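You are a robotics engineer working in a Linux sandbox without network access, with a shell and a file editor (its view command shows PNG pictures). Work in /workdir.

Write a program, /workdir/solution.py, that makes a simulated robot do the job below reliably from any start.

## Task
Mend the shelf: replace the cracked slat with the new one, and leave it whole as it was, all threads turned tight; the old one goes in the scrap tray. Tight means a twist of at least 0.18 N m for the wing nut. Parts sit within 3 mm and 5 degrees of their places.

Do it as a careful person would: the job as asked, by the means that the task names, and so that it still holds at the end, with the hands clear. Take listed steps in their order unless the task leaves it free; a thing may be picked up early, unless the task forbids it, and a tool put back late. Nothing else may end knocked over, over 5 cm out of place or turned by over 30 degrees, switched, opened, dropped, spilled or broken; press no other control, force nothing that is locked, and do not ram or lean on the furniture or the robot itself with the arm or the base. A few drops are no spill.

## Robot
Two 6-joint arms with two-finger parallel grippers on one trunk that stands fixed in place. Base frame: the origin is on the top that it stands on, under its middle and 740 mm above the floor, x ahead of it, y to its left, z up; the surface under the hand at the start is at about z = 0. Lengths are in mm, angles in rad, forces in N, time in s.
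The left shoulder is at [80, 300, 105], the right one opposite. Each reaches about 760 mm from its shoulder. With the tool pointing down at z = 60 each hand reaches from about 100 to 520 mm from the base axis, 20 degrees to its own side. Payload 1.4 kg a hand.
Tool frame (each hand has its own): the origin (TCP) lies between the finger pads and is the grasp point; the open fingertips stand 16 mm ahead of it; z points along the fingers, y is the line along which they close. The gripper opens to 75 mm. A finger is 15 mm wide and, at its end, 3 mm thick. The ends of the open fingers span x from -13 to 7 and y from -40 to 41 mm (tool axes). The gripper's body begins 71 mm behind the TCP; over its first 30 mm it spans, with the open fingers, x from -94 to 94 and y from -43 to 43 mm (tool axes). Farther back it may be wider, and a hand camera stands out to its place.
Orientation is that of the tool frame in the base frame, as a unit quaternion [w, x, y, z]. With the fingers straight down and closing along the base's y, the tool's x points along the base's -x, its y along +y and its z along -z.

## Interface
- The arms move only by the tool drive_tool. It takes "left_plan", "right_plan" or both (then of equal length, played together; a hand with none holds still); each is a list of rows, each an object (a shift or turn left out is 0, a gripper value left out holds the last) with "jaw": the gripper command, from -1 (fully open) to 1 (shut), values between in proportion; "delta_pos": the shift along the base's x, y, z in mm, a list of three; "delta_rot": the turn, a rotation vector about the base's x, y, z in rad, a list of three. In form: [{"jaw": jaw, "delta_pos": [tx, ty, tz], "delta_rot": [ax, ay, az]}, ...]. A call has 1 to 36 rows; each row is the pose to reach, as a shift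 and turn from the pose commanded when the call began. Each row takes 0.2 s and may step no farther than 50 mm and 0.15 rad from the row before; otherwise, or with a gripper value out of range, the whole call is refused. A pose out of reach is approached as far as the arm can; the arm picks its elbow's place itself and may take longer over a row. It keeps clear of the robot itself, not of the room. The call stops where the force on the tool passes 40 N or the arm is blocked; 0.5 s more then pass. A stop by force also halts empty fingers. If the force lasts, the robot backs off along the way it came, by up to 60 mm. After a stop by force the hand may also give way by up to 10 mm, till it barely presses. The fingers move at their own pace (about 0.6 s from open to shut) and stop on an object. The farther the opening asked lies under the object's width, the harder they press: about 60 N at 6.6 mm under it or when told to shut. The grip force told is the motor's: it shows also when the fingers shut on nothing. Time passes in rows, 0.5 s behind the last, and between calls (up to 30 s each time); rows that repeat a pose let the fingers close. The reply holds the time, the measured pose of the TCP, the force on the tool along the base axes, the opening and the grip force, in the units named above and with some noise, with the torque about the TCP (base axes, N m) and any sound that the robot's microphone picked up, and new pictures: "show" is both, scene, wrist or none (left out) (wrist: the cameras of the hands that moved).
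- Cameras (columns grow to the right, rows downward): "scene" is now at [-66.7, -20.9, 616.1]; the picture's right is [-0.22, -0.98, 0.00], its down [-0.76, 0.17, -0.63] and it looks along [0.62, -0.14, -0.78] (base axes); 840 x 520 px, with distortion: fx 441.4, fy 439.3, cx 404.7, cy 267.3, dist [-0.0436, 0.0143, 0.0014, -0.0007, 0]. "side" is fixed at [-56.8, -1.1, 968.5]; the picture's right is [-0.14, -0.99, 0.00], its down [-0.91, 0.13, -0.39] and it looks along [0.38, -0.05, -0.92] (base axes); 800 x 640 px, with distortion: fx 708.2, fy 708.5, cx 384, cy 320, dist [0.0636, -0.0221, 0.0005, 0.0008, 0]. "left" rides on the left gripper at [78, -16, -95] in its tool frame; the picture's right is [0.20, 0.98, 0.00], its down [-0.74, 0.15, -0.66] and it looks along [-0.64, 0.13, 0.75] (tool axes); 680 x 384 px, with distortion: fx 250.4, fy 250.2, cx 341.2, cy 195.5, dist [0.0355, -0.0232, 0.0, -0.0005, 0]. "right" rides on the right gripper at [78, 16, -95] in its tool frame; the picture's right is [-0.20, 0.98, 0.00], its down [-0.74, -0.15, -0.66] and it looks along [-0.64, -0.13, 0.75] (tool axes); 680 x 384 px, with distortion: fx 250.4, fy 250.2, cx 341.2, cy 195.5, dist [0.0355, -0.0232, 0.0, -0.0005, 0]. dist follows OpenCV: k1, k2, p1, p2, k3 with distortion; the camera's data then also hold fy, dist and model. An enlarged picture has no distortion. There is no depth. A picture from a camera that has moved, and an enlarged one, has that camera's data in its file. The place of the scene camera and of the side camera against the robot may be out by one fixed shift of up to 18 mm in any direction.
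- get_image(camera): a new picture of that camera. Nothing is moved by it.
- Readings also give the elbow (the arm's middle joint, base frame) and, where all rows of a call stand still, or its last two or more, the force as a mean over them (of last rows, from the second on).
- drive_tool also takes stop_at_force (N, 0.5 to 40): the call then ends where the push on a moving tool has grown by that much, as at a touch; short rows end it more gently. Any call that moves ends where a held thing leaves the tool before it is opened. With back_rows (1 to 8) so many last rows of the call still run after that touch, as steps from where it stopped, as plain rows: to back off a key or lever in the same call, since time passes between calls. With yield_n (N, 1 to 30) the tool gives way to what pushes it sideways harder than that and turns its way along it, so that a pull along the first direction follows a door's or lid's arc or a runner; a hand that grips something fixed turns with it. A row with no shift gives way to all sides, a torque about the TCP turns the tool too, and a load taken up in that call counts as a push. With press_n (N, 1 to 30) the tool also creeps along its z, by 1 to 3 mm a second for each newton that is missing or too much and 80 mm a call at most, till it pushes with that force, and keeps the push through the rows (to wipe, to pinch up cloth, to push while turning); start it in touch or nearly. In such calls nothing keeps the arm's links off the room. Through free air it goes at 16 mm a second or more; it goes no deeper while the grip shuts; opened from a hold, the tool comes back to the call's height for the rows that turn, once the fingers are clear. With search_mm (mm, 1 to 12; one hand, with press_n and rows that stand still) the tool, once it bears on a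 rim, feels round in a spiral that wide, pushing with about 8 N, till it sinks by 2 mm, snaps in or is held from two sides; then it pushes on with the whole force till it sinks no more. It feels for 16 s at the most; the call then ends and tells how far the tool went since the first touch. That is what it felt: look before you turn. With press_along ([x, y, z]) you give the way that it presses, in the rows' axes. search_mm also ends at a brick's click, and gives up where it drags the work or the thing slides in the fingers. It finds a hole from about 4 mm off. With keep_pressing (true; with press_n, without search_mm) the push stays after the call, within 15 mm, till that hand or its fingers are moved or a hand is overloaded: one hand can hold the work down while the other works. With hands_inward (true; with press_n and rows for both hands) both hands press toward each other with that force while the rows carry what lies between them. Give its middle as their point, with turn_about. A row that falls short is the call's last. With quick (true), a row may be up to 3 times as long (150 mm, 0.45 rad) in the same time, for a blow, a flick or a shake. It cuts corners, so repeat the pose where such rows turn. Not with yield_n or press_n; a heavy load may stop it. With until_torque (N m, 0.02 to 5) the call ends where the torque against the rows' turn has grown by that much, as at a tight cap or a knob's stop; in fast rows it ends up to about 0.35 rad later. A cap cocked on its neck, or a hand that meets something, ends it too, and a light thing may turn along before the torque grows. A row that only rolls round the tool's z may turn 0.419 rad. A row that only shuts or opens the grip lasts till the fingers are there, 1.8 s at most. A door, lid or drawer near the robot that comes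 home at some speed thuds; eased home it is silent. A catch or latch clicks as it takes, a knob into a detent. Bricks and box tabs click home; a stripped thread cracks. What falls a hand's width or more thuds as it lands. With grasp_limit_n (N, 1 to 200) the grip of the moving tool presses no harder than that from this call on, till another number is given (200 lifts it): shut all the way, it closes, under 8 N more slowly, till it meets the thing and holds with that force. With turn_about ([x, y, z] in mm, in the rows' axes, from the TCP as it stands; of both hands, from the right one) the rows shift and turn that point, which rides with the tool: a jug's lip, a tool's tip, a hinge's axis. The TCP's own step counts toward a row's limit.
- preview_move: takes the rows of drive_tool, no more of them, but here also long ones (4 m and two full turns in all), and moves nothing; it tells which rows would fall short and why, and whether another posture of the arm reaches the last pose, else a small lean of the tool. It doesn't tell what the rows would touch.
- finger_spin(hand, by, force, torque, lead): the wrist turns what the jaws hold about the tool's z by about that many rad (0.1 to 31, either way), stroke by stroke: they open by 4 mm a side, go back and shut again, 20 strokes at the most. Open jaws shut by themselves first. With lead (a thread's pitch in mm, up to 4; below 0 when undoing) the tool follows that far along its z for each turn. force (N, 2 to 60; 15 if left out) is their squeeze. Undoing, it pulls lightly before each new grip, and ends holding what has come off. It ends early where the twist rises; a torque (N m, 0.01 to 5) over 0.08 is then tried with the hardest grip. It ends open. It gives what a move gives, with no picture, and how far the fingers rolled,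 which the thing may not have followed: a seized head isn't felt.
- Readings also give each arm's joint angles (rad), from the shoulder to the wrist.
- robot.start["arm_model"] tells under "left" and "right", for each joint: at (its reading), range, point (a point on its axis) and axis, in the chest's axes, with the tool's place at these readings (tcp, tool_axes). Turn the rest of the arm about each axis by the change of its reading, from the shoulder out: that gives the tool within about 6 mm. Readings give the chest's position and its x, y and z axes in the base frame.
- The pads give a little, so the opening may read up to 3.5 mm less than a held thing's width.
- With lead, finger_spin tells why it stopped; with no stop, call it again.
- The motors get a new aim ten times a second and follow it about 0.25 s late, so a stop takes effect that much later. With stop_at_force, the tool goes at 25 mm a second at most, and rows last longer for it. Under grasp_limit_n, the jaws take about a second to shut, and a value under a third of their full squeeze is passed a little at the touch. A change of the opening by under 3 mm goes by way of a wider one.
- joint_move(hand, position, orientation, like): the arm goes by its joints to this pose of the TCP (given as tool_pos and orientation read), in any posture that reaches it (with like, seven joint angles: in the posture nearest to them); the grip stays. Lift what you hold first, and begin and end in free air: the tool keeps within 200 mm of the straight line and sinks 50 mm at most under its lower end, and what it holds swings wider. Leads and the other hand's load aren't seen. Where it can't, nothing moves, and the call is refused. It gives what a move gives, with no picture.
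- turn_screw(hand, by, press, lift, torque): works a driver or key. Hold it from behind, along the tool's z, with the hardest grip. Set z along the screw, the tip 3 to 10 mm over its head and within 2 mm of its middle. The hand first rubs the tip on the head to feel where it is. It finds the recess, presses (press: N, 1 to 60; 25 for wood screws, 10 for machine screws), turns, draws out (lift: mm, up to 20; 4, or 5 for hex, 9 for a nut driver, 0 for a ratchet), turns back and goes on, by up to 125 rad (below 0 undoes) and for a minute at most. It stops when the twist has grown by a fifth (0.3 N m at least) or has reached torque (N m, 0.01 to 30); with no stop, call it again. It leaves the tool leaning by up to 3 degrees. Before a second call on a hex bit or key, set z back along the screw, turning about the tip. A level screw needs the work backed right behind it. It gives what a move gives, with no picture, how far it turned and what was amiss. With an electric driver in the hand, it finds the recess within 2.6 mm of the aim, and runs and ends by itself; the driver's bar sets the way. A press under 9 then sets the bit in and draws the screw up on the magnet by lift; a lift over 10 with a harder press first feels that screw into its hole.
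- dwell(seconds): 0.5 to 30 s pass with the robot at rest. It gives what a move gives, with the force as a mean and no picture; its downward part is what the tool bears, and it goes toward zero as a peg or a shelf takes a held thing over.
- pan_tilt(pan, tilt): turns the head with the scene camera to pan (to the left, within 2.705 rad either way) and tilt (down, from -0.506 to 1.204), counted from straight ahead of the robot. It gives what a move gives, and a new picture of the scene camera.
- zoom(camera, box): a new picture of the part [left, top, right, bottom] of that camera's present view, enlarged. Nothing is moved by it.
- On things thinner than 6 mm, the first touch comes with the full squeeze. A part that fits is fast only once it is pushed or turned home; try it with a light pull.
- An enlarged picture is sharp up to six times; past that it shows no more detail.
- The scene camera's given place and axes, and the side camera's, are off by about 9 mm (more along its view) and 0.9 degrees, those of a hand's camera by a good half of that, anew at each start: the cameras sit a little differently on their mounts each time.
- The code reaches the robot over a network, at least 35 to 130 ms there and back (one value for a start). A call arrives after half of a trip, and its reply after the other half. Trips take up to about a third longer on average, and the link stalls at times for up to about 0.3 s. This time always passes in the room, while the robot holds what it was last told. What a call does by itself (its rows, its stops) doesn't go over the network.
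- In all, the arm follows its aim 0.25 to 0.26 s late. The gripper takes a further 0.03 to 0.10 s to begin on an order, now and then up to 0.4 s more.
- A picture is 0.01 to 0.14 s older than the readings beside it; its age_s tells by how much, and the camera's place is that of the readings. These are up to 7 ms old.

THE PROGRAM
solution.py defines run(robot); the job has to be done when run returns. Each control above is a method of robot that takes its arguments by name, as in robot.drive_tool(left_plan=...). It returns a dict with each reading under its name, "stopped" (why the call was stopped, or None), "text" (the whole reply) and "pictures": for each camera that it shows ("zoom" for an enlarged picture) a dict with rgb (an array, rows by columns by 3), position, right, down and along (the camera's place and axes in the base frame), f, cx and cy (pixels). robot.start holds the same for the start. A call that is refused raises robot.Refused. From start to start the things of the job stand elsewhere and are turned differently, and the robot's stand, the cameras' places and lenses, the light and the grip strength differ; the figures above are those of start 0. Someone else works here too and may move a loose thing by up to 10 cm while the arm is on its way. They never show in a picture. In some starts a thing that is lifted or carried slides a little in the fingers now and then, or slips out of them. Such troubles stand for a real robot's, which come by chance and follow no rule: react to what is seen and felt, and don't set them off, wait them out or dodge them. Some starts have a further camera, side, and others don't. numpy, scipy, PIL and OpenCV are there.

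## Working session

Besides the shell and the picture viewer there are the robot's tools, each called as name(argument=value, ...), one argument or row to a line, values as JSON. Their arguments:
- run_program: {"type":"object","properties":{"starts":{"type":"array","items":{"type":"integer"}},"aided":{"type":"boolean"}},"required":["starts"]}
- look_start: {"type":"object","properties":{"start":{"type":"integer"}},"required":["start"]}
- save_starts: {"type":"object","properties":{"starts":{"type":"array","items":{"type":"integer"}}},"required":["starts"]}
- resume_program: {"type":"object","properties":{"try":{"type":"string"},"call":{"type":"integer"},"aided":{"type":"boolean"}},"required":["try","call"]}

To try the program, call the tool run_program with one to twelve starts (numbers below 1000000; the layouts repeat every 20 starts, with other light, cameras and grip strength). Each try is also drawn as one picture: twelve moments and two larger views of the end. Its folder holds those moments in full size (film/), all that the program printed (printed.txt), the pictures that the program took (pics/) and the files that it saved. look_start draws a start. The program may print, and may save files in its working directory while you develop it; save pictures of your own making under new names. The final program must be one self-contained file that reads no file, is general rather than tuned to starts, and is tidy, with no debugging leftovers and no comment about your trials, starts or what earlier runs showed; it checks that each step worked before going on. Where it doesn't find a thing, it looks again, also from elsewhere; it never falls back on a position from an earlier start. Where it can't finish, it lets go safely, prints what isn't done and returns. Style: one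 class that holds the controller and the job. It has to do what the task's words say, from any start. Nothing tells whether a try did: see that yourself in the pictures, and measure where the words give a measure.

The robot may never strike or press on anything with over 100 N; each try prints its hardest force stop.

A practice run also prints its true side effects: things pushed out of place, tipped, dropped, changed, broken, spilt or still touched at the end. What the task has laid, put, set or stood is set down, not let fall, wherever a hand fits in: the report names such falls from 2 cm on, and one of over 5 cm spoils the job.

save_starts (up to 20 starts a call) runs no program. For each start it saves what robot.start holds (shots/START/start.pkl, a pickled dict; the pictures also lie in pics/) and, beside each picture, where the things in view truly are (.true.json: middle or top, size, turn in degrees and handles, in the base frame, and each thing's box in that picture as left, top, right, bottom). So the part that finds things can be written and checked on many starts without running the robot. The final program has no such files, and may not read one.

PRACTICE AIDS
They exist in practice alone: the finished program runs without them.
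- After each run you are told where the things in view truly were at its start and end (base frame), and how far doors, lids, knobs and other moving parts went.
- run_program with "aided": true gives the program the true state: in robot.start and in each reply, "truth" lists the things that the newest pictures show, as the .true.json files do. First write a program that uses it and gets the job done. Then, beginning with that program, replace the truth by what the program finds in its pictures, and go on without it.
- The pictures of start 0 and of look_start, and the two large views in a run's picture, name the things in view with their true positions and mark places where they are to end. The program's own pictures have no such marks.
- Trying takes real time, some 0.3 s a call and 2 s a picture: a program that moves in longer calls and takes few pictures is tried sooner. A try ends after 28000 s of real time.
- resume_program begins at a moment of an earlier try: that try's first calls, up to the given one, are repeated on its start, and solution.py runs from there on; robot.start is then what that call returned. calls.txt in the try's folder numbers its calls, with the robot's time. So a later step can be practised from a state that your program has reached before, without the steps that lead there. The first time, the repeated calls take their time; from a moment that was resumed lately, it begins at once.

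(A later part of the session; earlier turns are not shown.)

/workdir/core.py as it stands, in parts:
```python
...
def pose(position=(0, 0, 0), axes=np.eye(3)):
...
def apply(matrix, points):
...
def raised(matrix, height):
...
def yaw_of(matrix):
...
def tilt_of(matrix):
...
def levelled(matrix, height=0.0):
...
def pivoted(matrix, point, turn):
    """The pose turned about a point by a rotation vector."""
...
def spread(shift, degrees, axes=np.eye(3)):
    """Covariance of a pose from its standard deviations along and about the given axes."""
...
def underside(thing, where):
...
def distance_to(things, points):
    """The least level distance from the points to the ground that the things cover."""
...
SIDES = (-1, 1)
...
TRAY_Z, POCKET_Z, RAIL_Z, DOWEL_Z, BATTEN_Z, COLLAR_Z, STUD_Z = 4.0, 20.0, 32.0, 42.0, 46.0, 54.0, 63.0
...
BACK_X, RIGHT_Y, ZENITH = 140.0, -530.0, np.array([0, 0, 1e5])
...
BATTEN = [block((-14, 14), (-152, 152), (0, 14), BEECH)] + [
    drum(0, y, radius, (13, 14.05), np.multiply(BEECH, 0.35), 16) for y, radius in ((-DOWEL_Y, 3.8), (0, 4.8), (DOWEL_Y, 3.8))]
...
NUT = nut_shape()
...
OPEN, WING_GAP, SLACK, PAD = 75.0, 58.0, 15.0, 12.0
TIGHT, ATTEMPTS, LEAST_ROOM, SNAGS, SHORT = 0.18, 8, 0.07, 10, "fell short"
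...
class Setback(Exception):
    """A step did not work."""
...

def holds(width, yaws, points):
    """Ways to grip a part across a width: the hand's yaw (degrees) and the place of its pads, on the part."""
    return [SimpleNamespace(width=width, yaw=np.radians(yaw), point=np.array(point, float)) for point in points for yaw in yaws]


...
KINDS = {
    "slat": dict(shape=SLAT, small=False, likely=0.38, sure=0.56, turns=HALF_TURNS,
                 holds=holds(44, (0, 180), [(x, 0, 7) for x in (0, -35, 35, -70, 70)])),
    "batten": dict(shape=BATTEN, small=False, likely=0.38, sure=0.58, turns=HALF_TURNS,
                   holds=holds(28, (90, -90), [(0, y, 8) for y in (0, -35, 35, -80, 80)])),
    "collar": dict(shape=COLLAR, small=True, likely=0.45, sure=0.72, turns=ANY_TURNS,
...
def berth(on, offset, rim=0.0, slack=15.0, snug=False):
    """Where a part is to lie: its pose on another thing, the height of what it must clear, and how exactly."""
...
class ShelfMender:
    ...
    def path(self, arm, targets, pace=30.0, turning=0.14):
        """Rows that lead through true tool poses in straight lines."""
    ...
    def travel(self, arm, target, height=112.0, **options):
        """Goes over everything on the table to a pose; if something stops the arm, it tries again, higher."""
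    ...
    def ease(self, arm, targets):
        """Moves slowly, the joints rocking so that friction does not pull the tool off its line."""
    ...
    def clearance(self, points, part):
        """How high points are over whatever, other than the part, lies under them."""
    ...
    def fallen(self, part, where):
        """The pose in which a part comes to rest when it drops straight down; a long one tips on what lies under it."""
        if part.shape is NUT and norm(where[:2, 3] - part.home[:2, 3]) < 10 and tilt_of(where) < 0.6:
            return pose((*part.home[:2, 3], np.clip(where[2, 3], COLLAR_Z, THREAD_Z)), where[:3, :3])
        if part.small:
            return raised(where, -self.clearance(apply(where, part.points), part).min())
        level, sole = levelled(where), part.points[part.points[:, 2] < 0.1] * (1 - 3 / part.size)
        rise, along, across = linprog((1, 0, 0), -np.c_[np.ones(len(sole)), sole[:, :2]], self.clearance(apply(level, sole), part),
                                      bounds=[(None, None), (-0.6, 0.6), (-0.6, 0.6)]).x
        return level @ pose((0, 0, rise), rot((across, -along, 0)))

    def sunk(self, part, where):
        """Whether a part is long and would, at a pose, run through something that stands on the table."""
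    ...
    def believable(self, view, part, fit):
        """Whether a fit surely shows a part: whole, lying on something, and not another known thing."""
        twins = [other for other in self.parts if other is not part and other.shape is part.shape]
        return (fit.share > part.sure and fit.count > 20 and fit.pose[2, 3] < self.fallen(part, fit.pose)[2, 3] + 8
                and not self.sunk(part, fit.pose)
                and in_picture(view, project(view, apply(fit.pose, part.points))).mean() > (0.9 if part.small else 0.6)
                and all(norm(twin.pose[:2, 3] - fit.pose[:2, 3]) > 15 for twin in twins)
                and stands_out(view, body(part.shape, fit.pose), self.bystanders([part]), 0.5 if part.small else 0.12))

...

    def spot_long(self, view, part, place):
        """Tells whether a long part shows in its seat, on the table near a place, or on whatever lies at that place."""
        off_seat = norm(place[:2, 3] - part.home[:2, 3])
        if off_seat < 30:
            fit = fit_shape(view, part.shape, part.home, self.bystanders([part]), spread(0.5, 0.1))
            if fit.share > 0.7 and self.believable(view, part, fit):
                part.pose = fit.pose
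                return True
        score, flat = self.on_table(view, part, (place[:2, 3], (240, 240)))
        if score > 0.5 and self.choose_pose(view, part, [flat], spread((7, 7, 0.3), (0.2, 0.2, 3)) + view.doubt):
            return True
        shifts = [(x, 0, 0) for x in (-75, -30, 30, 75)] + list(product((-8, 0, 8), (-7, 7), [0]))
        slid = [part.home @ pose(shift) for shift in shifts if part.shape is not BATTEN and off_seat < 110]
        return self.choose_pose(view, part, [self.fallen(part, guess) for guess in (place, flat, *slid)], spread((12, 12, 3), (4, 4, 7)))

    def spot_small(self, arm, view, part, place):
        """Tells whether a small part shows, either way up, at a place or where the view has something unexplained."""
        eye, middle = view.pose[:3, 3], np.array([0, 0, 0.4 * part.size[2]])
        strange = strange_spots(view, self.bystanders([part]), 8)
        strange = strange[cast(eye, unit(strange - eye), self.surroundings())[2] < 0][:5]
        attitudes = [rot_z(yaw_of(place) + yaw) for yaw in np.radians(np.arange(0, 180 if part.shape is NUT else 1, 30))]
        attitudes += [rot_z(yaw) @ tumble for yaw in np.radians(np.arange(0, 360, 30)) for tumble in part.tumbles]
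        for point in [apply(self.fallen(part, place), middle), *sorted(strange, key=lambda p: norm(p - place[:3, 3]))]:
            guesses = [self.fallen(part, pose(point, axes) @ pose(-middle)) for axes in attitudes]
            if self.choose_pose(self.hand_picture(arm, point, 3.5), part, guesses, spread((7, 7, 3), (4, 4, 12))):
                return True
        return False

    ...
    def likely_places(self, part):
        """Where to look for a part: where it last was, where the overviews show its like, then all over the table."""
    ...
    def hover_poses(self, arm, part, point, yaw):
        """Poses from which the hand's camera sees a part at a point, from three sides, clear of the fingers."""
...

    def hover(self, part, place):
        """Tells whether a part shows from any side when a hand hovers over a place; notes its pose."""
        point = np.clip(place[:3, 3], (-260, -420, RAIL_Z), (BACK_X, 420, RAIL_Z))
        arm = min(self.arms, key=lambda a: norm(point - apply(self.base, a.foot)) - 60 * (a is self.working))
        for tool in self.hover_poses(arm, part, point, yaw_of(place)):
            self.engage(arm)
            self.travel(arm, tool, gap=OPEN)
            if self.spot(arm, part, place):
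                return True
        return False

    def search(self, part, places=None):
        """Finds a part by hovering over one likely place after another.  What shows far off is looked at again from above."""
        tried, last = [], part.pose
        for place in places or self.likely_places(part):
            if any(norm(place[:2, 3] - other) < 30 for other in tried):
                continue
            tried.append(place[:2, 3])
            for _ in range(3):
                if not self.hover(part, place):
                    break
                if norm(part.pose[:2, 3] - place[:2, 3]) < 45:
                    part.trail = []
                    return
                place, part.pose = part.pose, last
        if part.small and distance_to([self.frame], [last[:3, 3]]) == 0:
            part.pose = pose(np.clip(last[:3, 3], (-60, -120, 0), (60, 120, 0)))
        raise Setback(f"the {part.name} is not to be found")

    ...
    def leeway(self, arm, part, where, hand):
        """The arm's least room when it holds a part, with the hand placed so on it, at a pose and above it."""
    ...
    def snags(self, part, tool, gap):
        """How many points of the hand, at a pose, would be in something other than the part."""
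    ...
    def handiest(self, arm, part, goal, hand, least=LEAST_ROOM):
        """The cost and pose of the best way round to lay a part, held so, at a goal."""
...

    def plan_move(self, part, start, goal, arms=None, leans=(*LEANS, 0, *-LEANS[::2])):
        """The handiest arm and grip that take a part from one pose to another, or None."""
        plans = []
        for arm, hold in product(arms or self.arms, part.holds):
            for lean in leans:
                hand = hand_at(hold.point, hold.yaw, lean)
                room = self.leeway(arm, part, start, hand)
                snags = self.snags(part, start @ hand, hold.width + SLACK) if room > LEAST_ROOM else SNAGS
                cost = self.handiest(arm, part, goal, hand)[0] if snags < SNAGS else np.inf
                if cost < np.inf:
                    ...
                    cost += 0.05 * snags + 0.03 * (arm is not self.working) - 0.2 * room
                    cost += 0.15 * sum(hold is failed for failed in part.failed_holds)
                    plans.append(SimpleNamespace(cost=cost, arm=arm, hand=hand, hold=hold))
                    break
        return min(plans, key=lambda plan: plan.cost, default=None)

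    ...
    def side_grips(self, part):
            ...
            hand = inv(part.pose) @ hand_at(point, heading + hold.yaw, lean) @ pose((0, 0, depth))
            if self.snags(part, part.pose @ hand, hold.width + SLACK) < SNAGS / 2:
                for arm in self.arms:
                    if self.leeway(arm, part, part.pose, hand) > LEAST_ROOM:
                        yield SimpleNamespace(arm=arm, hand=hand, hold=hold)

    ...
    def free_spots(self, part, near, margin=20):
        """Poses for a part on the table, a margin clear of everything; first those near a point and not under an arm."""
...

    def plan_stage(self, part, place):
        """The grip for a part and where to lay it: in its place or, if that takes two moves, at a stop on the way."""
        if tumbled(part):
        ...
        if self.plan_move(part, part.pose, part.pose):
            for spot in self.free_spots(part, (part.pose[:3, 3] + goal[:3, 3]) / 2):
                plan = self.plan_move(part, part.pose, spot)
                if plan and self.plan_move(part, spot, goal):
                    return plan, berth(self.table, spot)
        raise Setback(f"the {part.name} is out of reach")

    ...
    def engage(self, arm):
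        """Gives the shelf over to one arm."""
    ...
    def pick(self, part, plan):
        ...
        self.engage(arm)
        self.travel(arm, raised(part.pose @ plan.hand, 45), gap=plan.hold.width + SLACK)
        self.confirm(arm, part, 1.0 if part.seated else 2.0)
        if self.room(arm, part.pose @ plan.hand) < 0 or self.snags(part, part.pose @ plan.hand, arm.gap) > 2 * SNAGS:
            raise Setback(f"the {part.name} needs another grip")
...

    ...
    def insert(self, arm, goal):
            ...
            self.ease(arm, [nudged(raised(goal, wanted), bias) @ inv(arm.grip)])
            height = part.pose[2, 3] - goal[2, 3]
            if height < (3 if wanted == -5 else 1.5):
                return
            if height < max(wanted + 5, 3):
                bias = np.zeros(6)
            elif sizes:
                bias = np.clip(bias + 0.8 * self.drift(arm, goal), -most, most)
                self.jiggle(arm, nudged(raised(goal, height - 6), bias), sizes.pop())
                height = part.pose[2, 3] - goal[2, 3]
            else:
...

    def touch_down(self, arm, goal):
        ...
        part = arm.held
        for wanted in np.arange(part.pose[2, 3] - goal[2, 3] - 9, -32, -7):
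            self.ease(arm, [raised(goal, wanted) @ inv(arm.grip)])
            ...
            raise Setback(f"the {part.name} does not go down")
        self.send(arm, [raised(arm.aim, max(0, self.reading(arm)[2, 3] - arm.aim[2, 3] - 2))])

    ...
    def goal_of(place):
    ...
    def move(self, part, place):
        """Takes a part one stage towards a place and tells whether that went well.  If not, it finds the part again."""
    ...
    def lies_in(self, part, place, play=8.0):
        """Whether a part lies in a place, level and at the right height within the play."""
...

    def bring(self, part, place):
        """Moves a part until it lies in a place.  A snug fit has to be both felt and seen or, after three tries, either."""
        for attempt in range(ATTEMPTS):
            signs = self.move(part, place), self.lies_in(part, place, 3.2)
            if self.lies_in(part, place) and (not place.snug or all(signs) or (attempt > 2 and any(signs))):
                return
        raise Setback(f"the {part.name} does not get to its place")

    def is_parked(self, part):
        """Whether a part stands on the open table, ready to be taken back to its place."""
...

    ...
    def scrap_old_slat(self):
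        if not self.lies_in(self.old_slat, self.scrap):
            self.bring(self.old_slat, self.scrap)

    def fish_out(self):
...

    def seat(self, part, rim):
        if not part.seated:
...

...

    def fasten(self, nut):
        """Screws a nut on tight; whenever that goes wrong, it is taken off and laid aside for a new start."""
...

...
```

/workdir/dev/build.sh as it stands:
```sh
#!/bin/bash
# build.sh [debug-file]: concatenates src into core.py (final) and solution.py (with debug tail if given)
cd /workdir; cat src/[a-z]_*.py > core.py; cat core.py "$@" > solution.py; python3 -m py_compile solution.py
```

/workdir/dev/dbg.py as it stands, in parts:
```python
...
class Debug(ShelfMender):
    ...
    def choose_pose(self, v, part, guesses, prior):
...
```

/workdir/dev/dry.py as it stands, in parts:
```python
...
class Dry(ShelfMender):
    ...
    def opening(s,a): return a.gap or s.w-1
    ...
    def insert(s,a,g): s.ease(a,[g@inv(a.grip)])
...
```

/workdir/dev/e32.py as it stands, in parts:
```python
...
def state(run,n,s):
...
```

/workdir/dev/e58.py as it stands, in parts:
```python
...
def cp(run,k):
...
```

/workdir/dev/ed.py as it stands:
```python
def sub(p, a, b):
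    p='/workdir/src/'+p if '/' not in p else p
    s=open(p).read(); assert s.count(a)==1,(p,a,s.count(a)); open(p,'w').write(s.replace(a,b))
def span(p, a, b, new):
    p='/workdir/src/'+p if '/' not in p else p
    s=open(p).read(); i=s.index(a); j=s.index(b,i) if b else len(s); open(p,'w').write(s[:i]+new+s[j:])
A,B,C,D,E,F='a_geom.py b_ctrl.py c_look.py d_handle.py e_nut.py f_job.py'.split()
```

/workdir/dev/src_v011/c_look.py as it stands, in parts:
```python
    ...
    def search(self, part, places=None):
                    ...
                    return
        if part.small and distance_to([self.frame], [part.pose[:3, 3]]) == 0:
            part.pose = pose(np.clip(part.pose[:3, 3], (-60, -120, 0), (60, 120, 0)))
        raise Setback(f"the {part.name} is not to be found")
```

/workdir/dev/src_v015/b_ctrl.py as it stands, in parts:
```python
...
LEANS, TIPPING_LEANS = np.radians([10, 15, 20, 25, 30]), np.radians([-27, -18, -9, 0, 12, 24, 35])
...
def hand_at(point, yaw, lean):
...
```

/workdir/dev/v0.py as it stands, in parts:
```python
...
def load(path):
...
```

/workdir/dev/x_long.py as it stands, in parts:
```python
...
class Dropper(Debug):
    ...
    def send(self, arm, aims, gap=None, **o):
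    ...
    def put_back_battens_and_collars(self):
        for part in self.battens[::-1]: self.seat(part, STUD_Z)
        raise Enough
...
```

```bash
cd /workdir && cat > dev/e63.py <<'E'
from e58 import *
def last(run,k):
    m=cp(run,k); d=pickle.load(open(sorted(glob.glob(f'runs/{run}/v*.pkl'))[-1],'rb'))
    for p,q in zip(m.parts,d['parts']): p.pose,p.seated=q[1],q[2]
    return m
if __name__=='__main__':
    m=last('016_start29',10); p=m.old_slat
    for q in m.parts+m.bookings: print(getattr(q,'name','booking'),q.pose[:3,3],round(np.degrees(yaw_of(q.pose))))
    goal=m.goal_of(m.scrap); print(m.plan_move(p,p.pose,p.pose) is not None, m.plan_move(p,p.home,goal) and m.plan_move(p,p.home,goal).arm.name)
    for spot in m.free_spots(p,(p.pose[:3,3]+goal[:3,3])/2):
        print(spot[:3,3],round(np.degrees(yaw_of(spot))),m.plan_move(p,p.pose,spot) is not None,m.plan_move(p,spot,goal) is not None)
E
python3 dev/e63.py | head -60
```

```text
slat [  0. -99.  20.] 0
cracked slat [ -1.15 -27.93  28.79] 0
slat [ 0. 33. 20.] 0
slat [ 0. 99. 20.] 0
batten [-241.57  -24.17    0.86] 0
batten [-165.29    1.      1.33] 0
collar [-189.57  199.36    0.19] 0
collar [-85.55 248.48   0.03] 0
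wing nut [  12.02 -249.52    1.13] 0
wing nut [-142.26 -326.79   -0.41] -155
scrap tray [  6. 380.   0.] 0
slat [ -76.66 -267.37   -0.3 ] -45
booking [  2. 380.   4.] 0
True left
[ 60. 275.   0.] 0 False True
[  60. -350.    0.] 60 True False
[-190.  350.    0.] 90 False True
[  35. -375.    0.] 30 True False
[  35. -375.    0.] 60 True False
[-190.  425.    0.] 90 False True
[  60. -375.    0.] 30 True False
[  60. -375.    0.] 60 True False
[-190.  400.    0.] 90 False True
[-190.  375.    0.] 90 False True
[  10. -400.    0.] 0 True False
[  10. -400.    0.] 30 True False
[ -15. -400.    0.] 0 True False
[  35. -400.    0.] 0 True False
[  35. -400.    0.] 30 True False
[  35. -400.    0.] 60 True False
[ -40. -400.    0.] 0 True False
[  60. -400.    0.] 0 True False
[  60. -400.    0.] 90 True False
[  60. -400.    0.] 30 True False
[  60. -400.    0.] 60 True False
[ -65. -400.    0.] 0 True False
[ -90. -400.    0.] 0 True False
[-115. -400.    0.] 0 True False
[-140. -400.    0.] 0 True False
[-140. -400.    0.] -30 True False
[-165. -400.    0.] 0 True False
[-165. -400.    0.] -30 True False
[-165. -400.    0.] -60 True False
[  10. -425.    0.] 0 True False
[  10. -425.    0.] 30 True False
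[  10. -425.    0.] -30 True False
[  10. -425.    0.] 60 True False
[ -15. -425.    0.] 0 True False
[ -15. -425.    0.] 30 True False
[ -15. -425.    0.] -30 True False
[  35. -425.    0.] 0 True False
[  35. -425.    0.] 30 True False
[  35. -425.    0.] 60 True False
[ -40. -425.    0.] 0 True False
[ -40. -425.    0.] 30 True False
[  60. -425.    0.] 0 True False
[  60. -425.    0.] 90 True False
[  60. -425.    0.] 30 True False
[  60. -425.    0.] 60 True False
[ -65. -425.    0.] 0 True False
```

```bash
cd /workdir && cp -r src dev/src_v016 && cat > dev/p1.py <<'E'
import sys; sys.path.insert(0,'dev')
from ed import *
span(D,'        for wanted in np.arange(part.pose[2, 3] - goal','        self.send(arm, [raised(arm.aim, max(0','''        height = part.pose[2, 3] - goal[2, 3]
        for wanted in np.arange(height - 9, -32, -7):
            self.ease(arm, [raised(goal, wanted) @ inv(arm.grip)])
            height = part.pose[2, 3] - goal[2, 3]
            if height > wanted + (4.5 if height < 8 else 10):
                break
        if height > 8:
            raise Setback(f"the {part.name} does not go down")
''')
span(C,'    def hover(self, part, place):','        if part.small and distance_to([self.frame], [last','''    def hover(self, part, place, leads=2):
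        """Tells whether a part shows from any side when a hand hovers over a place; notes its pose.

        What shows far off is only a lead, and is looked at again from above.
        """
        point, last = np.clip(place[:3, 3], (-260, -420, RAIL_Z), (BACK_X, 420, RAIL_Z)), part.pose
        arm = min(self.arms, key=lambda a: norm(point - apply(self.base, a.foot)) - 60 * (a is self.working))
        for tool in self.hover_poses(arm, part, point, yaw_of(place)):
            self.engage(arm)
            self.travel(arm, tool, gap=OPEN)
            if self.spot(arm, part, place):
                if norm(part.pose[:2, 3] - place[:2, 3]) < 45:
                    return True
                lead, part.pose = part.pose, last
                if leads and self.hover(part, lead, leads - 1):
                    return True
        return False

    def search(self, part, places=None):
        """Finds a part by hovering over one likely place after another."""
        tried = []
        for place in places or self.likely_places(part):
            if all(norm(place[:2, 3] - other) > 30 for other in tried):
                tried.append(place[:2, 3])
                if self.hover(part, place):
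                    part.trail = []
                    return
''')
sub(C,'''[last[:3, 3]]) == 0:
            part.pose = pose(np.clip(last[:3, 3],''','''[part.pose[:3, 3]]) == 0:
            part.pose = pose(np.clip(part.pose[:3, 3],''')
# perched batten
sub(C,'''        level, sole = levelled(where), part.points[part.points[:, 2] < 0.1] * (1 - 3 / part.size)
''','''        level, sole = levelled(where), part.points[part.points[:, 2] < 0.1] * (1 - 3 / part.size)
        if part.shape is BATTEN:
            sole = np.vstack([sole, *((x, s * y, 0) for x, s, y in product((-5, 0, 5), SIDES, range(12, 126, 4)))])
''')
sub(C,'''        return self.choose_pose(view, part, [self.fallen(part, guess) for guess in (place, flat, *slid)], spread((12, 12, 3), (4, 4, 7)))
''','''        guesses = [self.fallen(part, guess) for guess in (place, flat, *slid)] + [levelled(place, RAIL_Z)]
        return self.choose_pose(view, part, guesses, spread((12, 12, 3), (4, 4, 7)))
''')
# narrow holds
sub(B,'''def holds(width, yaws, points):
    """Ways to grip a part across a width: the hand's yaw (degrees) and the place of its pads, on the part."""
    return [SimpleNamespace(width=width, yaw=np.radians(yaw), point=np.array(point, float)) for point in points for yaw in yaws]
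''','''def holds(width, yaws, points, slacks=(SLACK,)):
    """Ways to grip a part across a width: the hand's yaw (degrees) and the place of its pads on the part, and its opening."""
    return [SimpleNamespace(width=width, gap=width + slack, yaw=np.radians(yaw), point=np.array(point, float))
            for point, yaw, slack in product(points, yaws, slacks)]
''')
sub(B,'for x in (0, -35, 35, -70, 70)])),','for x in (0, -35, 35, -70, 70)], (SLACK, 6))),')
sub(B,'for y in (0, -35, 35, -80, 80)])),','for y in (0, -35, 35, -80, 80)], (SLACK, 6))),')
sub(D,'self.snags(part, start @ hand, hold.width + SLACK) if room > LEAST_ROOM else SNAGS','self.snags(part, start @ hand, hold.gap) if room > LEAST_ROOM else np.inf')
sub(D,'[0] if snags < SNAGS else np.inf','[0] if snags < 1.5 * SNAGS else np.inf')
sub(D,'cost += 0.15 * sum(hold is failed for failed in part.failed_holds)','cost += 0.15 * sum(hold is failed for failed in part.failed_holds) + 0.05 * (hold.width + SLACK - hold.gap)')
sub(D,'part.pose @ hand, hold.width + SLACK) < SNAGS / 2','part.pose @ hand, hold.gap) < SNAGS / 2')
sub(D,'gap=plan.hold.width + SLACK)','gap=plan.hold.gap)')
# seat as a stop
sub(D,'''            for spot in self.free_spots(part, (part.pose[:3, 3] + goal[:3, 3]) / 2):
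                plan = self.plan_move(part, part.pose, spot)
                if plan and self.plan_move(part, spot, goal):
                    return plan, berth(self.table, spot)
''','''            stops = (berth(self.table, spot) for spot in self.free_spots(part, (part.pose[:3, 3] + goal[:3, 3]) / 2))
            for stop in chain(stops, [self.seat_of(part)] if part is self.old_slat else []):
                plan = self.plan_move(part, part.pose, self.goal_of(stop))
                if plan and self.plan_move(part, self.goal_of(stop), goal):
                    return plan, stop
''')
sub(D,'''    def plan_stage(self, part, place):''','''    def seat_of(self, part):
        return berth(self.frame, part.home, RAIL_Z if part.home[2, 3] < RAIL_Z else STUD_Z, slack=9, snug=True)

    def plan_stage(self, part, place):''')
span(F,'    def seat(self, part, rim):','    def fasten(self','''    def seat(self, part):
        if not part.seated:
            self.bring(part, self.seat_of(part))
            part.pose, part.seated = part.home, True

    def put_in_slats(self):
        for slat in self.slats:
            self.seat(slat)

    def put_back_battens_and_collars(self):
        for part in self.battens[::-1] + self.collars[::-1]:
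            self.seat(part)

''')
span(D,'    def bring(self, part, place):','    def is_parked','''    def bring(self, part, place):
        """Moves a part until it lies in a place.  That has to be both felt and seen or, after three tries, either."""
        for attempt in range(ATTEMPTS):
            signs = self.move(part, place), not place.snug or self.lies_in(part, place, 3.2)
            if self.lies_in(part, place) and (all(signs) or (attempt > 2 and any(signs))):
                return
        raise Setback(f"the {part.name} does not get to its place")

''')
sub(F,'''        if not self.lies_in(self.old_slat, self.scrap):
            self.bring(self.old_slat, self.scrap)
''','''        """Lays the cracked slat in the tray.  If it falls in and cannot be taken up again, it stays there."""
        try:
            if not self.lies_in(self.old_slat, self.scrap):
                self.bring(self.old_slat, self.scrap)
        except Setback:
            if not self.lies_in(self.old_slat, self.scrap):
                raise
''')
E
python3 dev/p1.py && sed -i 's/self.seat(part, STUD_Z)/self.seat(part)/' dev/x_long.py && grep -ln 'self.seat(\|\.seat(' dev/*.py; dev/build.sh dev/dbg.py; cat dev/e51.py | head -40; sed -n 1,60p dev/dry.py
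```

```text
dev/p1.py
dev/x_long.py
"""spot_long on all saved search views whose true part is over the frame"""
from e32 import *
import re,core
seen=set(); C=[]
for log in sorted(glob.glob('runs/01[1-5]*/log.txt')):
    last={}
    for l in open(log):
        m=re.search(r'choose v(\d+) (cracked slat|slat|batten) (True|False) .*guess \[(\S+) (\S+) (\S+) y(\S+) t\S+\] \[.*\] true \[(.*)\] y(\S+) t(\S+)',l)
        if m: last[int(m[1])]=(m[2],m[3],np.array([m[4],m[5],m[6]],float),float(m[7]),np.array(m[8].split(),float),m[10])
    for n,(name,r,g,y,t,tt) in last.items():
        if t[2]>5 or float(tt)>2:
            if norm(g[:2]-t[:2])<120: C.append((log[5:-8],n,name,r,g,y,t,tt))
tot=[0,0,0]
for run,n,name,r,g,y,t,tt in C[int(sys.argv[1])::2]:
    m,v=state(run,n,int(run.split('start')[1])%20); p=m.parts[v.tag]; t0=time.time()
    ok=m.spot_long(v,p,pose(g,rot_z(np.radians(y)))); e=apply(p.pose,(0,0,6))[:2]-t[:2]
    k=0 if not ok else 1 if norm(e)<9 else 2; tot[k]+=1
    print(run,n,name,r,'->',['-','ok','WRONG'][k],e.round() if ok else '',p.pose[2,3].round() if ok else '',t,tt,'%.0fs'%(time.time()-t0))
print(tot)
"""kinematic stand-in: whole job, no pictures; reports rows with little room. usage: dry.py trouble seed..."""
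from e18 import *
import traceback
class Dry(ShelfMender):
    def reading(s,a): return a.now if hasattr(a,'now') else ShelfMender.reading(s,a)
    def opening(s,a): return a.gap or s.w-1
    def send(s,a,aims,gap=None,**o):
        a.gap=a.gap if gap is None else gap
        names=[f.name for f in traceback.extract_stack()[-6:-1]]
        for p,q in zip([a.aim]+aims,aims):
            d=step_between(p,q); assert norm(d[:3])<=50 and norm(d[3:])<=.15,(d,names)
        rs=[s.room(a,s.corrected(a,t)) for t in aims]; k=int(np.argmin(rs))
        if rs[k]<-.035: s.out.append(f'room {rs[k]:.2f} {a.name} {"/".join(names)} at {aims[k][:3,3].round()} {np.degrees(s.posture(a,aims[k]).angles).round()} row {k}/{len(aims)}')
        worst=0
        for t in aims[::2]:
            t=s.corrected(a,t)
            P=np.vstack([apply(t,[(x,y,z) for x in (-94,94) for y in (-45,45) for z in (-71,-110)]+[(0,40,16),(0,-40,16)])]+([apply(t@a.grip,a.held.points[::6])] if a.held else []))
            worst=max(worst,np.minimum(P[:,0]-146-0.75*P[:,2],s.lw-abs(P[:,1]-s.ly)).max())
        if worst>0: s.out.append(f'leaflet {worst:.0f} {"/".join(names)}')
        a.now=a.aim=aims[-1]; s.rows+=len(aims)
        if a.held:
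            a.held.pose=s.tool(a)@a.grip
            if 'carry' in names and not a.held.small and s.rng.random()<s.trouble/3:
                p=a.held; a.held=None; p.pose=s.fallen(p,aims[s.rng.integers(len(aims))//2]@a.grip); s.out.append(f'  (slip {p.name} {p.pose[:3,3].round()} t{np.degrees(tilt_of(p.pose)):.0f})'); raise Setback('slipped')
        if 'until_torque' in o and s.rng.random()<.3: a.held.pose=levelled(a.held.pose,54); return 'torque'
    def look(s,*a): return SimpleNamespace(placed=True)
    def calibrate_camera(s,a): return True
    def locate(s,a,p,prior,wider=None,loose=False):
        if traceback.extract_stack()[-2].name=='confirm' and p.pose[2,3]<2 and a.now[2,3]>45 and s.rng.random()<s.trouble:
            for _ in range(30):
                q=pose(rot_z(s.rng.uniform(0,7))@(s.rng.uniform(50,100),0,0))@p.pose@pose(axes=rot_z(s.rng.uniform(-.5,.5)))
                b,s.bookings=s.bookings,[]; ok=s.spacing(p,q)>3; s.bookings=b
                if ok: p.pose=q; s.out.append(f'  (moved {p.name} {q[:2,3].round()} {np.degrees(yaw_of(q)):.0f})'); return False
        return True
    def spot(s,a,p,place): return norm(p.pose[:2,3]-place[:2,3])<150
    def overviews(s): return []
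    def see_nut(s,a,n): n.pose=pose((*n.home[:2,3],min(n.pose[2,3],61.4)),rot_z(yaw_of(n.pose))); return True
    def torque(s,a): return 0
    def draw_tight(s,*a): return True
    def grasp(s,a,p,w): s.w=w; ShelfMender.grasp(s,a,p,w)
    def lifts(s,a,h):
        if traceback.extract_stack()[-2].name=='start_nut': return False
        s.ease(a,[raised(s.tool(a),h)]); return True
    def insert(s,a,g): s.ease(a,[g@inv(a.grip)])
    touch_down=insert
    def find_cracked_slat(s): s.engage(min(s.arms,key=lambda a:norm(apply(s.base,a.foot)))); s.old_slat=s.slats[1]
    def find_loose(s,name,home):
        p=new_part(name,home); t=[t for t in s.T if t['name']=='slat' and t['centre'][2]<10][0]
        p.pose=pose((5,380,0)) if name!='slat' else pose((t['centre']-s.F)*(1,1,0),rot_z(np.radians(t['yaw']+90)))
        s.parts.append(p); s.search(p); return p
import core
for seed in map(int,sys.argv[2:]):
    _,st,T,F=mk(seed%20); r=R(st); r.Refused=type('Refused',(Exception,),{}); m=Dry(r); m.T,m.F,m.out,m.rows,m.rng,m.trouble=T,F,[],0,np.random.default_rng(seed),float(sys.argv[1]); t0=time.time()
    for n in m.nuts: n.pose=raised(n.pose,5.5)
    if seed>=20:
        for a in m.arms: a.errors[:len(ERROR_SIGMA)]=0.5*ERROR_SIGMA*m.rng.normal(size=len(ERROR_SIGMA))
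    L=[t for t in T if t['name']=='leaflet'][0]; m.ly,m.lw=L['centre'][1]-F[1],max(L['size'])/2+15
    core.print=lambda t:m.out.append(t)
    try: m.mend()
    except Exception: m.out.append(traceback.format_exc()[-900:])
```

```bash
cd /workdir && grep -h 'as it was laid' runs/01[2-6]*/printed.txt | sort | uniq -c; cat > dev/e64.py <<'E'
from e63 import *
for run in ('016_start29','016_start36'):
    m=last(run,10); p=m.old_slat; p.holds=KINDS['slat']['holds']; t=time.time()
    plan,stop=m.plan_stage(p,m.scrap); print(run,plan.arm.name,plan.hold,plan.cost,m.goal_of(stop)[:3,3],time.time()-t)
for n in (105,106,107):
    m,v=state('016_start45',n,5); p=m.parts[v.tag]; pl=pose((-93.1,-20.4,85)); print(m.fallen(p,pl)[:3,3],np.degrees(tilt_of(m.fallen(p,pl))))
    print(m.spot_long(v,p,pl),p.pose[:3,3],np.degrees(tilt_of(p.pose)))
E
python3 dev/e64.py; (python3 dev/e51.py 0 | grep -v ' ok ' & python3 dev/e51.py 1 | grep -v ' ok '; wait)
```

```text
      1 Looking again: the slat does not lie as it was laid.
      2 Looking again: the wing nut does not lie as it was laid.
016_start29 right namespace(width=44, gap=59.0, yaw=np.float64(0.0), point=array([0., 0., 7.])) 0.05847659406046456 [  0. -33.  20.] 107.44453835487366
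016_start36 left namespace(width=44, gap=50, yaw=np.float64(0.0), point=array([0., 0., 7.])) 1.0199117123849377 [  6. 380.   4.] 0.6916930675506592
[-93.1 -20.4  60. ] 35.435479419710916
False [-93.21 -21.26  85.43] 0.516561134593766
[-93.1 -20.4  60. ] 35.435479419710916
False [-93.21 -21.26  85.43] 0.516561134593766
[-93.1 -20.4  60. ] 35.435479419710916
False [-93.21 -21.26  85.43] 0.516561134593766
011_start0 137 cracked slat True -> WRONG [-19.  -0.] 3.0 [ 74. 377.   4.] 11 2s
014_start41 169 cracked slat False -> WRONG [81. -1.] 25.0 [ -8. -28.  31.] 0 3s
015_start73 115 batten False -> -   [-94.   0.  32.] 0 2s
015_start73 117 batten False -> -   [-94.   0.  32.] 0 1s
[2, 18, 2]
011_start0 136 cracked slat False -> -   [ 74. 377.   4.] 11 1s
011_start1 145 cracked slat False -> -   [  1. -34.  20.] 0 2s
011_start6 157 slat False -> -   [ -7. -32.  20.] 4 2s
015_start73 116 batten False -> -   [-94.   0.  32.] 0 1s
[4, 18, 0]
```

```bash
cd /workdir && cp dev/src_v016/b_ctrl.py src/ && cat > dev/p2.py <<'E'
import sys; sys.path.insert(0,'dev')
from ed import *
sub(C,'''        if part.shape is BATTEN:
            sole = np.vstack([sole, *((x, s * y, 0) for x, s, y in product((-5, 0, 5), SIDES, range(12, 126, 4)))])
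''','')
span(C,'        shifts = [(x, 0, 0) for x in (-75','    def spot_small','''        guesses = [self.fallen(part, guess) for guess in (place, flat)] + (self.mislaid(part, place) if off_seat < 110 else [])
        return self.choose_pose(view, part, guesses, spread((12, 12, 3), (4, 4, 7)))

''')
sub(C,'''    def spot_long(self''','''    def mislaid(self, part, place):
        """Poses in which a long part may have missed its seat: a batten tipped over its stud, a slat on the rails."""
        if part.shape is BATTEN:
            return [pivoted(levelled(place, STUD_Z), np.r_[part.home[:2, 3], STUD_Z], (s * 0.17, 0, 0)) for s in SIDES]
        shifts = [(x, 0, 0) for x in (-75, -30, 30, 75)] + list(product((-8, 0, 8), (-7, 7), [0]))
        return [self.fallen(part, part.home @ pose(shift)) for shift in shifts]

    def spot_long(self''')
sub(C,'''        return (fit.share > part.sure and fit.count > 20 and fit.pose[2, 3] < self.fallen(part, fit.pose)[2, 3] + 8
                and not self.sunk(part, fit.pose)
''','''        return (fit.share > part.sure and fit.count > 20 and not self.sunk(part, fit.pose)
                and underside(part, fit.pose) < underside(part, self.fallen(part, fit.pose)) + 8
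''')
span(D,'    def plan_move(self','        return min(plans','''    def opening_for(self, part, tool, width):
        """The cost and the opening with which the fingers get round a part; a narrow one only where it lies cramped."""
        for spared in (0, 9):
            snags = self.snags(part, tool, width + SLACK - spared)
            if snags < SNAGS + spared:
                return 0.05 * (snags + spared), width + SLACK - spared
        return np.inf, None

    def plan_move(self, part, start, goal, arms=None, leans=(*LEANS, 0, *-LEANS[::2])):
        """The handiest arm and grip that take a part from one pose to another, or None."""
        plans = []
        for arm, hold in product(arms or self.arms, part.holds):
            for lean in leans:
                hand = hand_at(hold.point, hold.yaw, lean)
                room = self.leeway(arm, part, start, hand)
                cramp, gap = self.opening_for(part, start @ hand, hold.width) if room > LEAST_ROOM else (np.inf, None)
                cost = self.handiest(arm, part, goal, hand)[0] if gap else np.inf
                if cost < np.inf:
                    cost += (lean if lean > 0 else 0.6 - lean) + 0.007 * norm(hold.point[:2])
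                    cost += cramp + 0.03 * (arm is not self.working) - 0.2 * room
                    cost += 0.15 * sum(hold is failed for failed in part.failed_holds)
                    plans.append(SimpleNamespace(cost=cost, arm=arm, hand=hand, hold=hold, gap=gap))
                    break
''')
sub(D,'part.pose @ hand, hold.gap) < SNAGS / 2','part.pose @ hand, hold.width + SLACK) < SNAGS / 2')
sub(D,'yield SimpleNamespace(arm=arm, hand=hand, hold=hold)','yield SimpleNamespace(arm=arm, hand=hand, hold=hold, gap=hold.width + SLACK)')
sub(D,'gap=plan.hold.gap)','gap=plan.gap)')
sub(D,'arm.gap) > 2 * SNAGS','arm.gap) > 2.5 * SNAGS')
E
python3 dev/p2.py; dev/build.sh dev/dbg.py; python3 dev/e64.py; (python3 dev/e51.py 0 | grep -v ' ok ' & python3 dev/e51.py 1 | grep -v ' ok '; wait)
```

```text
016_start29 right namespace(width=44, yaw=np.float64(0.0), point=array([0., 0., 7.])) 0.05847659406046456 [  0. -33.  20.] 55.91430044174194
016_start36 left namespace(width=44, yaw=np.float64(0.0), point=array([0., 0., 7.])) 1.0199117123849377 [  6. 380.   4.] 0.29717278480529785
[-93.1 -20.4  32. ] 1.9599638118362943e-05
True [-94.6  -20.33  61.73] 8.8223635112228
[-93.1 -20.4  32. ] 1.9599638118362943e-05
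True [-94.07 -20.41  61.26] 9.066727235434856
[-93.1 -20.4  32. ] 1.9599638118362943e-05
True [-93.47 -19.09  59.94] 9.013050130931964
011_start0 137 cracked slat True -> WRONG [-19.  -0.] 3.0 [ 74. 377.   4.] 11 2s
014_start41 147 cracked slat False -> -   [ -8. -28.  31.] 0 2s
014_start41 164 cracked slat False -> -   [ -8. -28.  31.] 0 2s
014_start41 169 cracked slat False -> WRONG [81. -1.] 25.0 [ -8. -28.  31.] 0 3s
015_start73 115 batten False -> -   [-94.   0.  32.] 0 2s
015_start73 117 batten False -> -   [-94.   0.  32.] 0 2s
[4, 16, 2]
011_start0 136 cracked slat False -> -   [ 74. 377.   4.] 11 1s
011_start1 145 cracked slat False -> -   [  1. -34.  20.] 0 2s
011_start6 157 slat False -> -   [ -7. -32.  20.] 4 2s
014_start41 136 cracked slat False -> -   [ -8. -28.  31.] 0 2s
014_start41 148 cracked slat False -> -   [ -8. -28.  31.] 0 2s
014_start41 170 cracked slat False -> -   [ -8. -28.  31.] 0 2s
015_start73 116 batten False -> -   [-94.   0.  32.] 0 2s
[7, 15, 0]
```

```bash
cd /workdir && python3 - <<'E'
import sys; sys.path.insert(0,'dev')
from ed import *
sub(C,'underside(part, fit.pose) < underside(part, self.fallen(part, fit.pose)) + 8','self.clearance(apply(fit.pose, part.points), part).min() < (12 if part.shape is NUT else 8)')
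E
dev/build.sh dev/dbg.py; sed -i "s/^for run in ('016_start29','016_start36')/for run in ()/" dev/e64.py; python3 dev/e64.py; (python3 dev/e51.py 0 | grep -v ' ok ' & python3 dev/e51.py 1 | grep -v ' ok '; wait); (python3 dev/dry.py 0.25 22 29 | cut -c1-150 | tail -22 & python3 dev/dry.py 0.25 26 35 | cut -c1-150| tail -22; wait)
```

```text
[-93.1 -20.4  32. ] 1.9599638118362943e-05
False [-93.21 -21.26  85.43] 0.516561134593766
[-93.1 -20.4  32. ] 1.9599638118362943e-05
True [-94.07 -20.41  61.26] 9.066727235434856
[-93.1 -20.4  32. ] 1.9599638118362943e-05
True [-93.47 -19.09  59.94] 9.013050130931964
011_start0 137 cracked slat True -> WRONG [-19.  -0.] 3.0 [ 74. 377.   4.] 11 2s
014_start41 169 cracked slat False -> WRONG [81. -1.] 25.0 [ -8. -28.  31.] 0 3s
015_start73 115 batten False -> -   [-94.   0.  32.] 0 2s
015_start73 117 batten False -> -   [-94.   0.  32.] 0 2s
[2, 18, 2]
011_start0 136 cracked slat False -> -   [ 74. 377.   4.] 11 1s
011_start1 145 cracked slat False -> -   [  1. -34.  20.] 0 2s
011_start6 157 slat False -> -   [ -7. -32.  20.] 4 2s
015_start73 116 batten False -> -   [-94.   0.  32.] 0 2s
[4, 18, 0]
== 26 23s The shelf is mended.
== 35 21s
   (moved batten [-209.   63.] 2)
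 Stopped: the batten is out of reach.  Not done: putting back the battens and collars; tightening the wing nuts; taking the hands clear.
== 22 29s The shelf is mended.
== 29 25s The shelf is mended.
```

```bash
cd /workdir && tail -3 dev/dry.py; cat > dev/e65.py <<'E'
import sys; sys.argv=['x','0.25','35']
exec(open('dev/dry.py').read())
for q in m.parts: print(q.name,q.pose[:3,3],round(np.degrees(yaw_of(q.pose))))
print(m.base[:3,3],[apply(m.base,a.foot) for a in m.arms])
p=[b for b in m.battens if abs(b.pose[0,3]+209)<2][0]
for arm in m.arms:
  for hold in p.holds:
    row=[]
    for lean in (LEANS[0],LEANS[3],0,-LEANS[2]):
        hand=hand_at(hold.point,hold.yaw,lean); room=m.leeway(arm,p,p.pose,hand)
        if room>LEAST_ROOM: row.append((round(float(room),2),[int(m.snags(p,p.pose@hand,hold.width+s)) for s in (15,6)], m.handiest(arm,p,p.home,hand)[0]))
    if row: print(arm.name,hold.point,np.degrees(hold.yaw),row)
E
python3 dev/e65.py
```

```text
    keep=[i for i,o in enumerate(m.out) if not o.startswith(('Looking again','Starting again','  ('))]; ev=[i for i,o in enumerate(m.out) if o.startswith('  (')]
    m.out=[o for i,o in enumerate(m.out) if i in keep or (i in ev[-1:] and 'mended' not in m.out[-1])]
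    print(f'== {seed} {time.time()-t0:.0f}s',*[o for o in m.out ][-5:],sep='\n ' if len(m.out)>1 else ' ',flush=True)
== 35 18s
   (moved batten [-209.   63.] 2)
 Stopped: the batten is out of reach.  Not done: putting back the battens and collars; tightening the wing nuts; taking the hands clear.
slat [  0. -99.  20.] 0
slat [  5. 380.   4.] 0
slat [ 0. 33. 20.] 0
slat [ 0. 99. 20.] 0
batten [ 10. 275.   0.] 90
batten [-208.52   62.94    0.  ] 2
collar [  60.   -375.      0.01] 0
collar [  10.   -425.      0.01] 0
wing nut [ -40. -375.    0.] 0
wing nut [ -90. -425.    0.] 0
scrap tray [  5. 380.   0.] 0
slat [  0. -33.  20.] 0
[-284.46   34.42    0.  ] [array([-225.73, -265.84,  105.1 ]), array([-223.18,  334.16,  105.1 ])]
right [ 0. 80.  8.] 90.0 [(0.14, [44, 44], inf), (0.13, [53, 53], np.float64(-0.027323439987790007))]
left [ 0. 35.  8.] -90.0 [(0.19, [142, 134], np.float64(-0.017908539217393216)), (0.14, [85, 80], np.float64(-0.04229948848917442)), (0.19, [174, 154], inf)]
left [ 0. 80.  8.] -90.0 [(0.08, [66, 65], np.float64(-0.007867170735358808)), (0.08, [124, 119], inf)]
```

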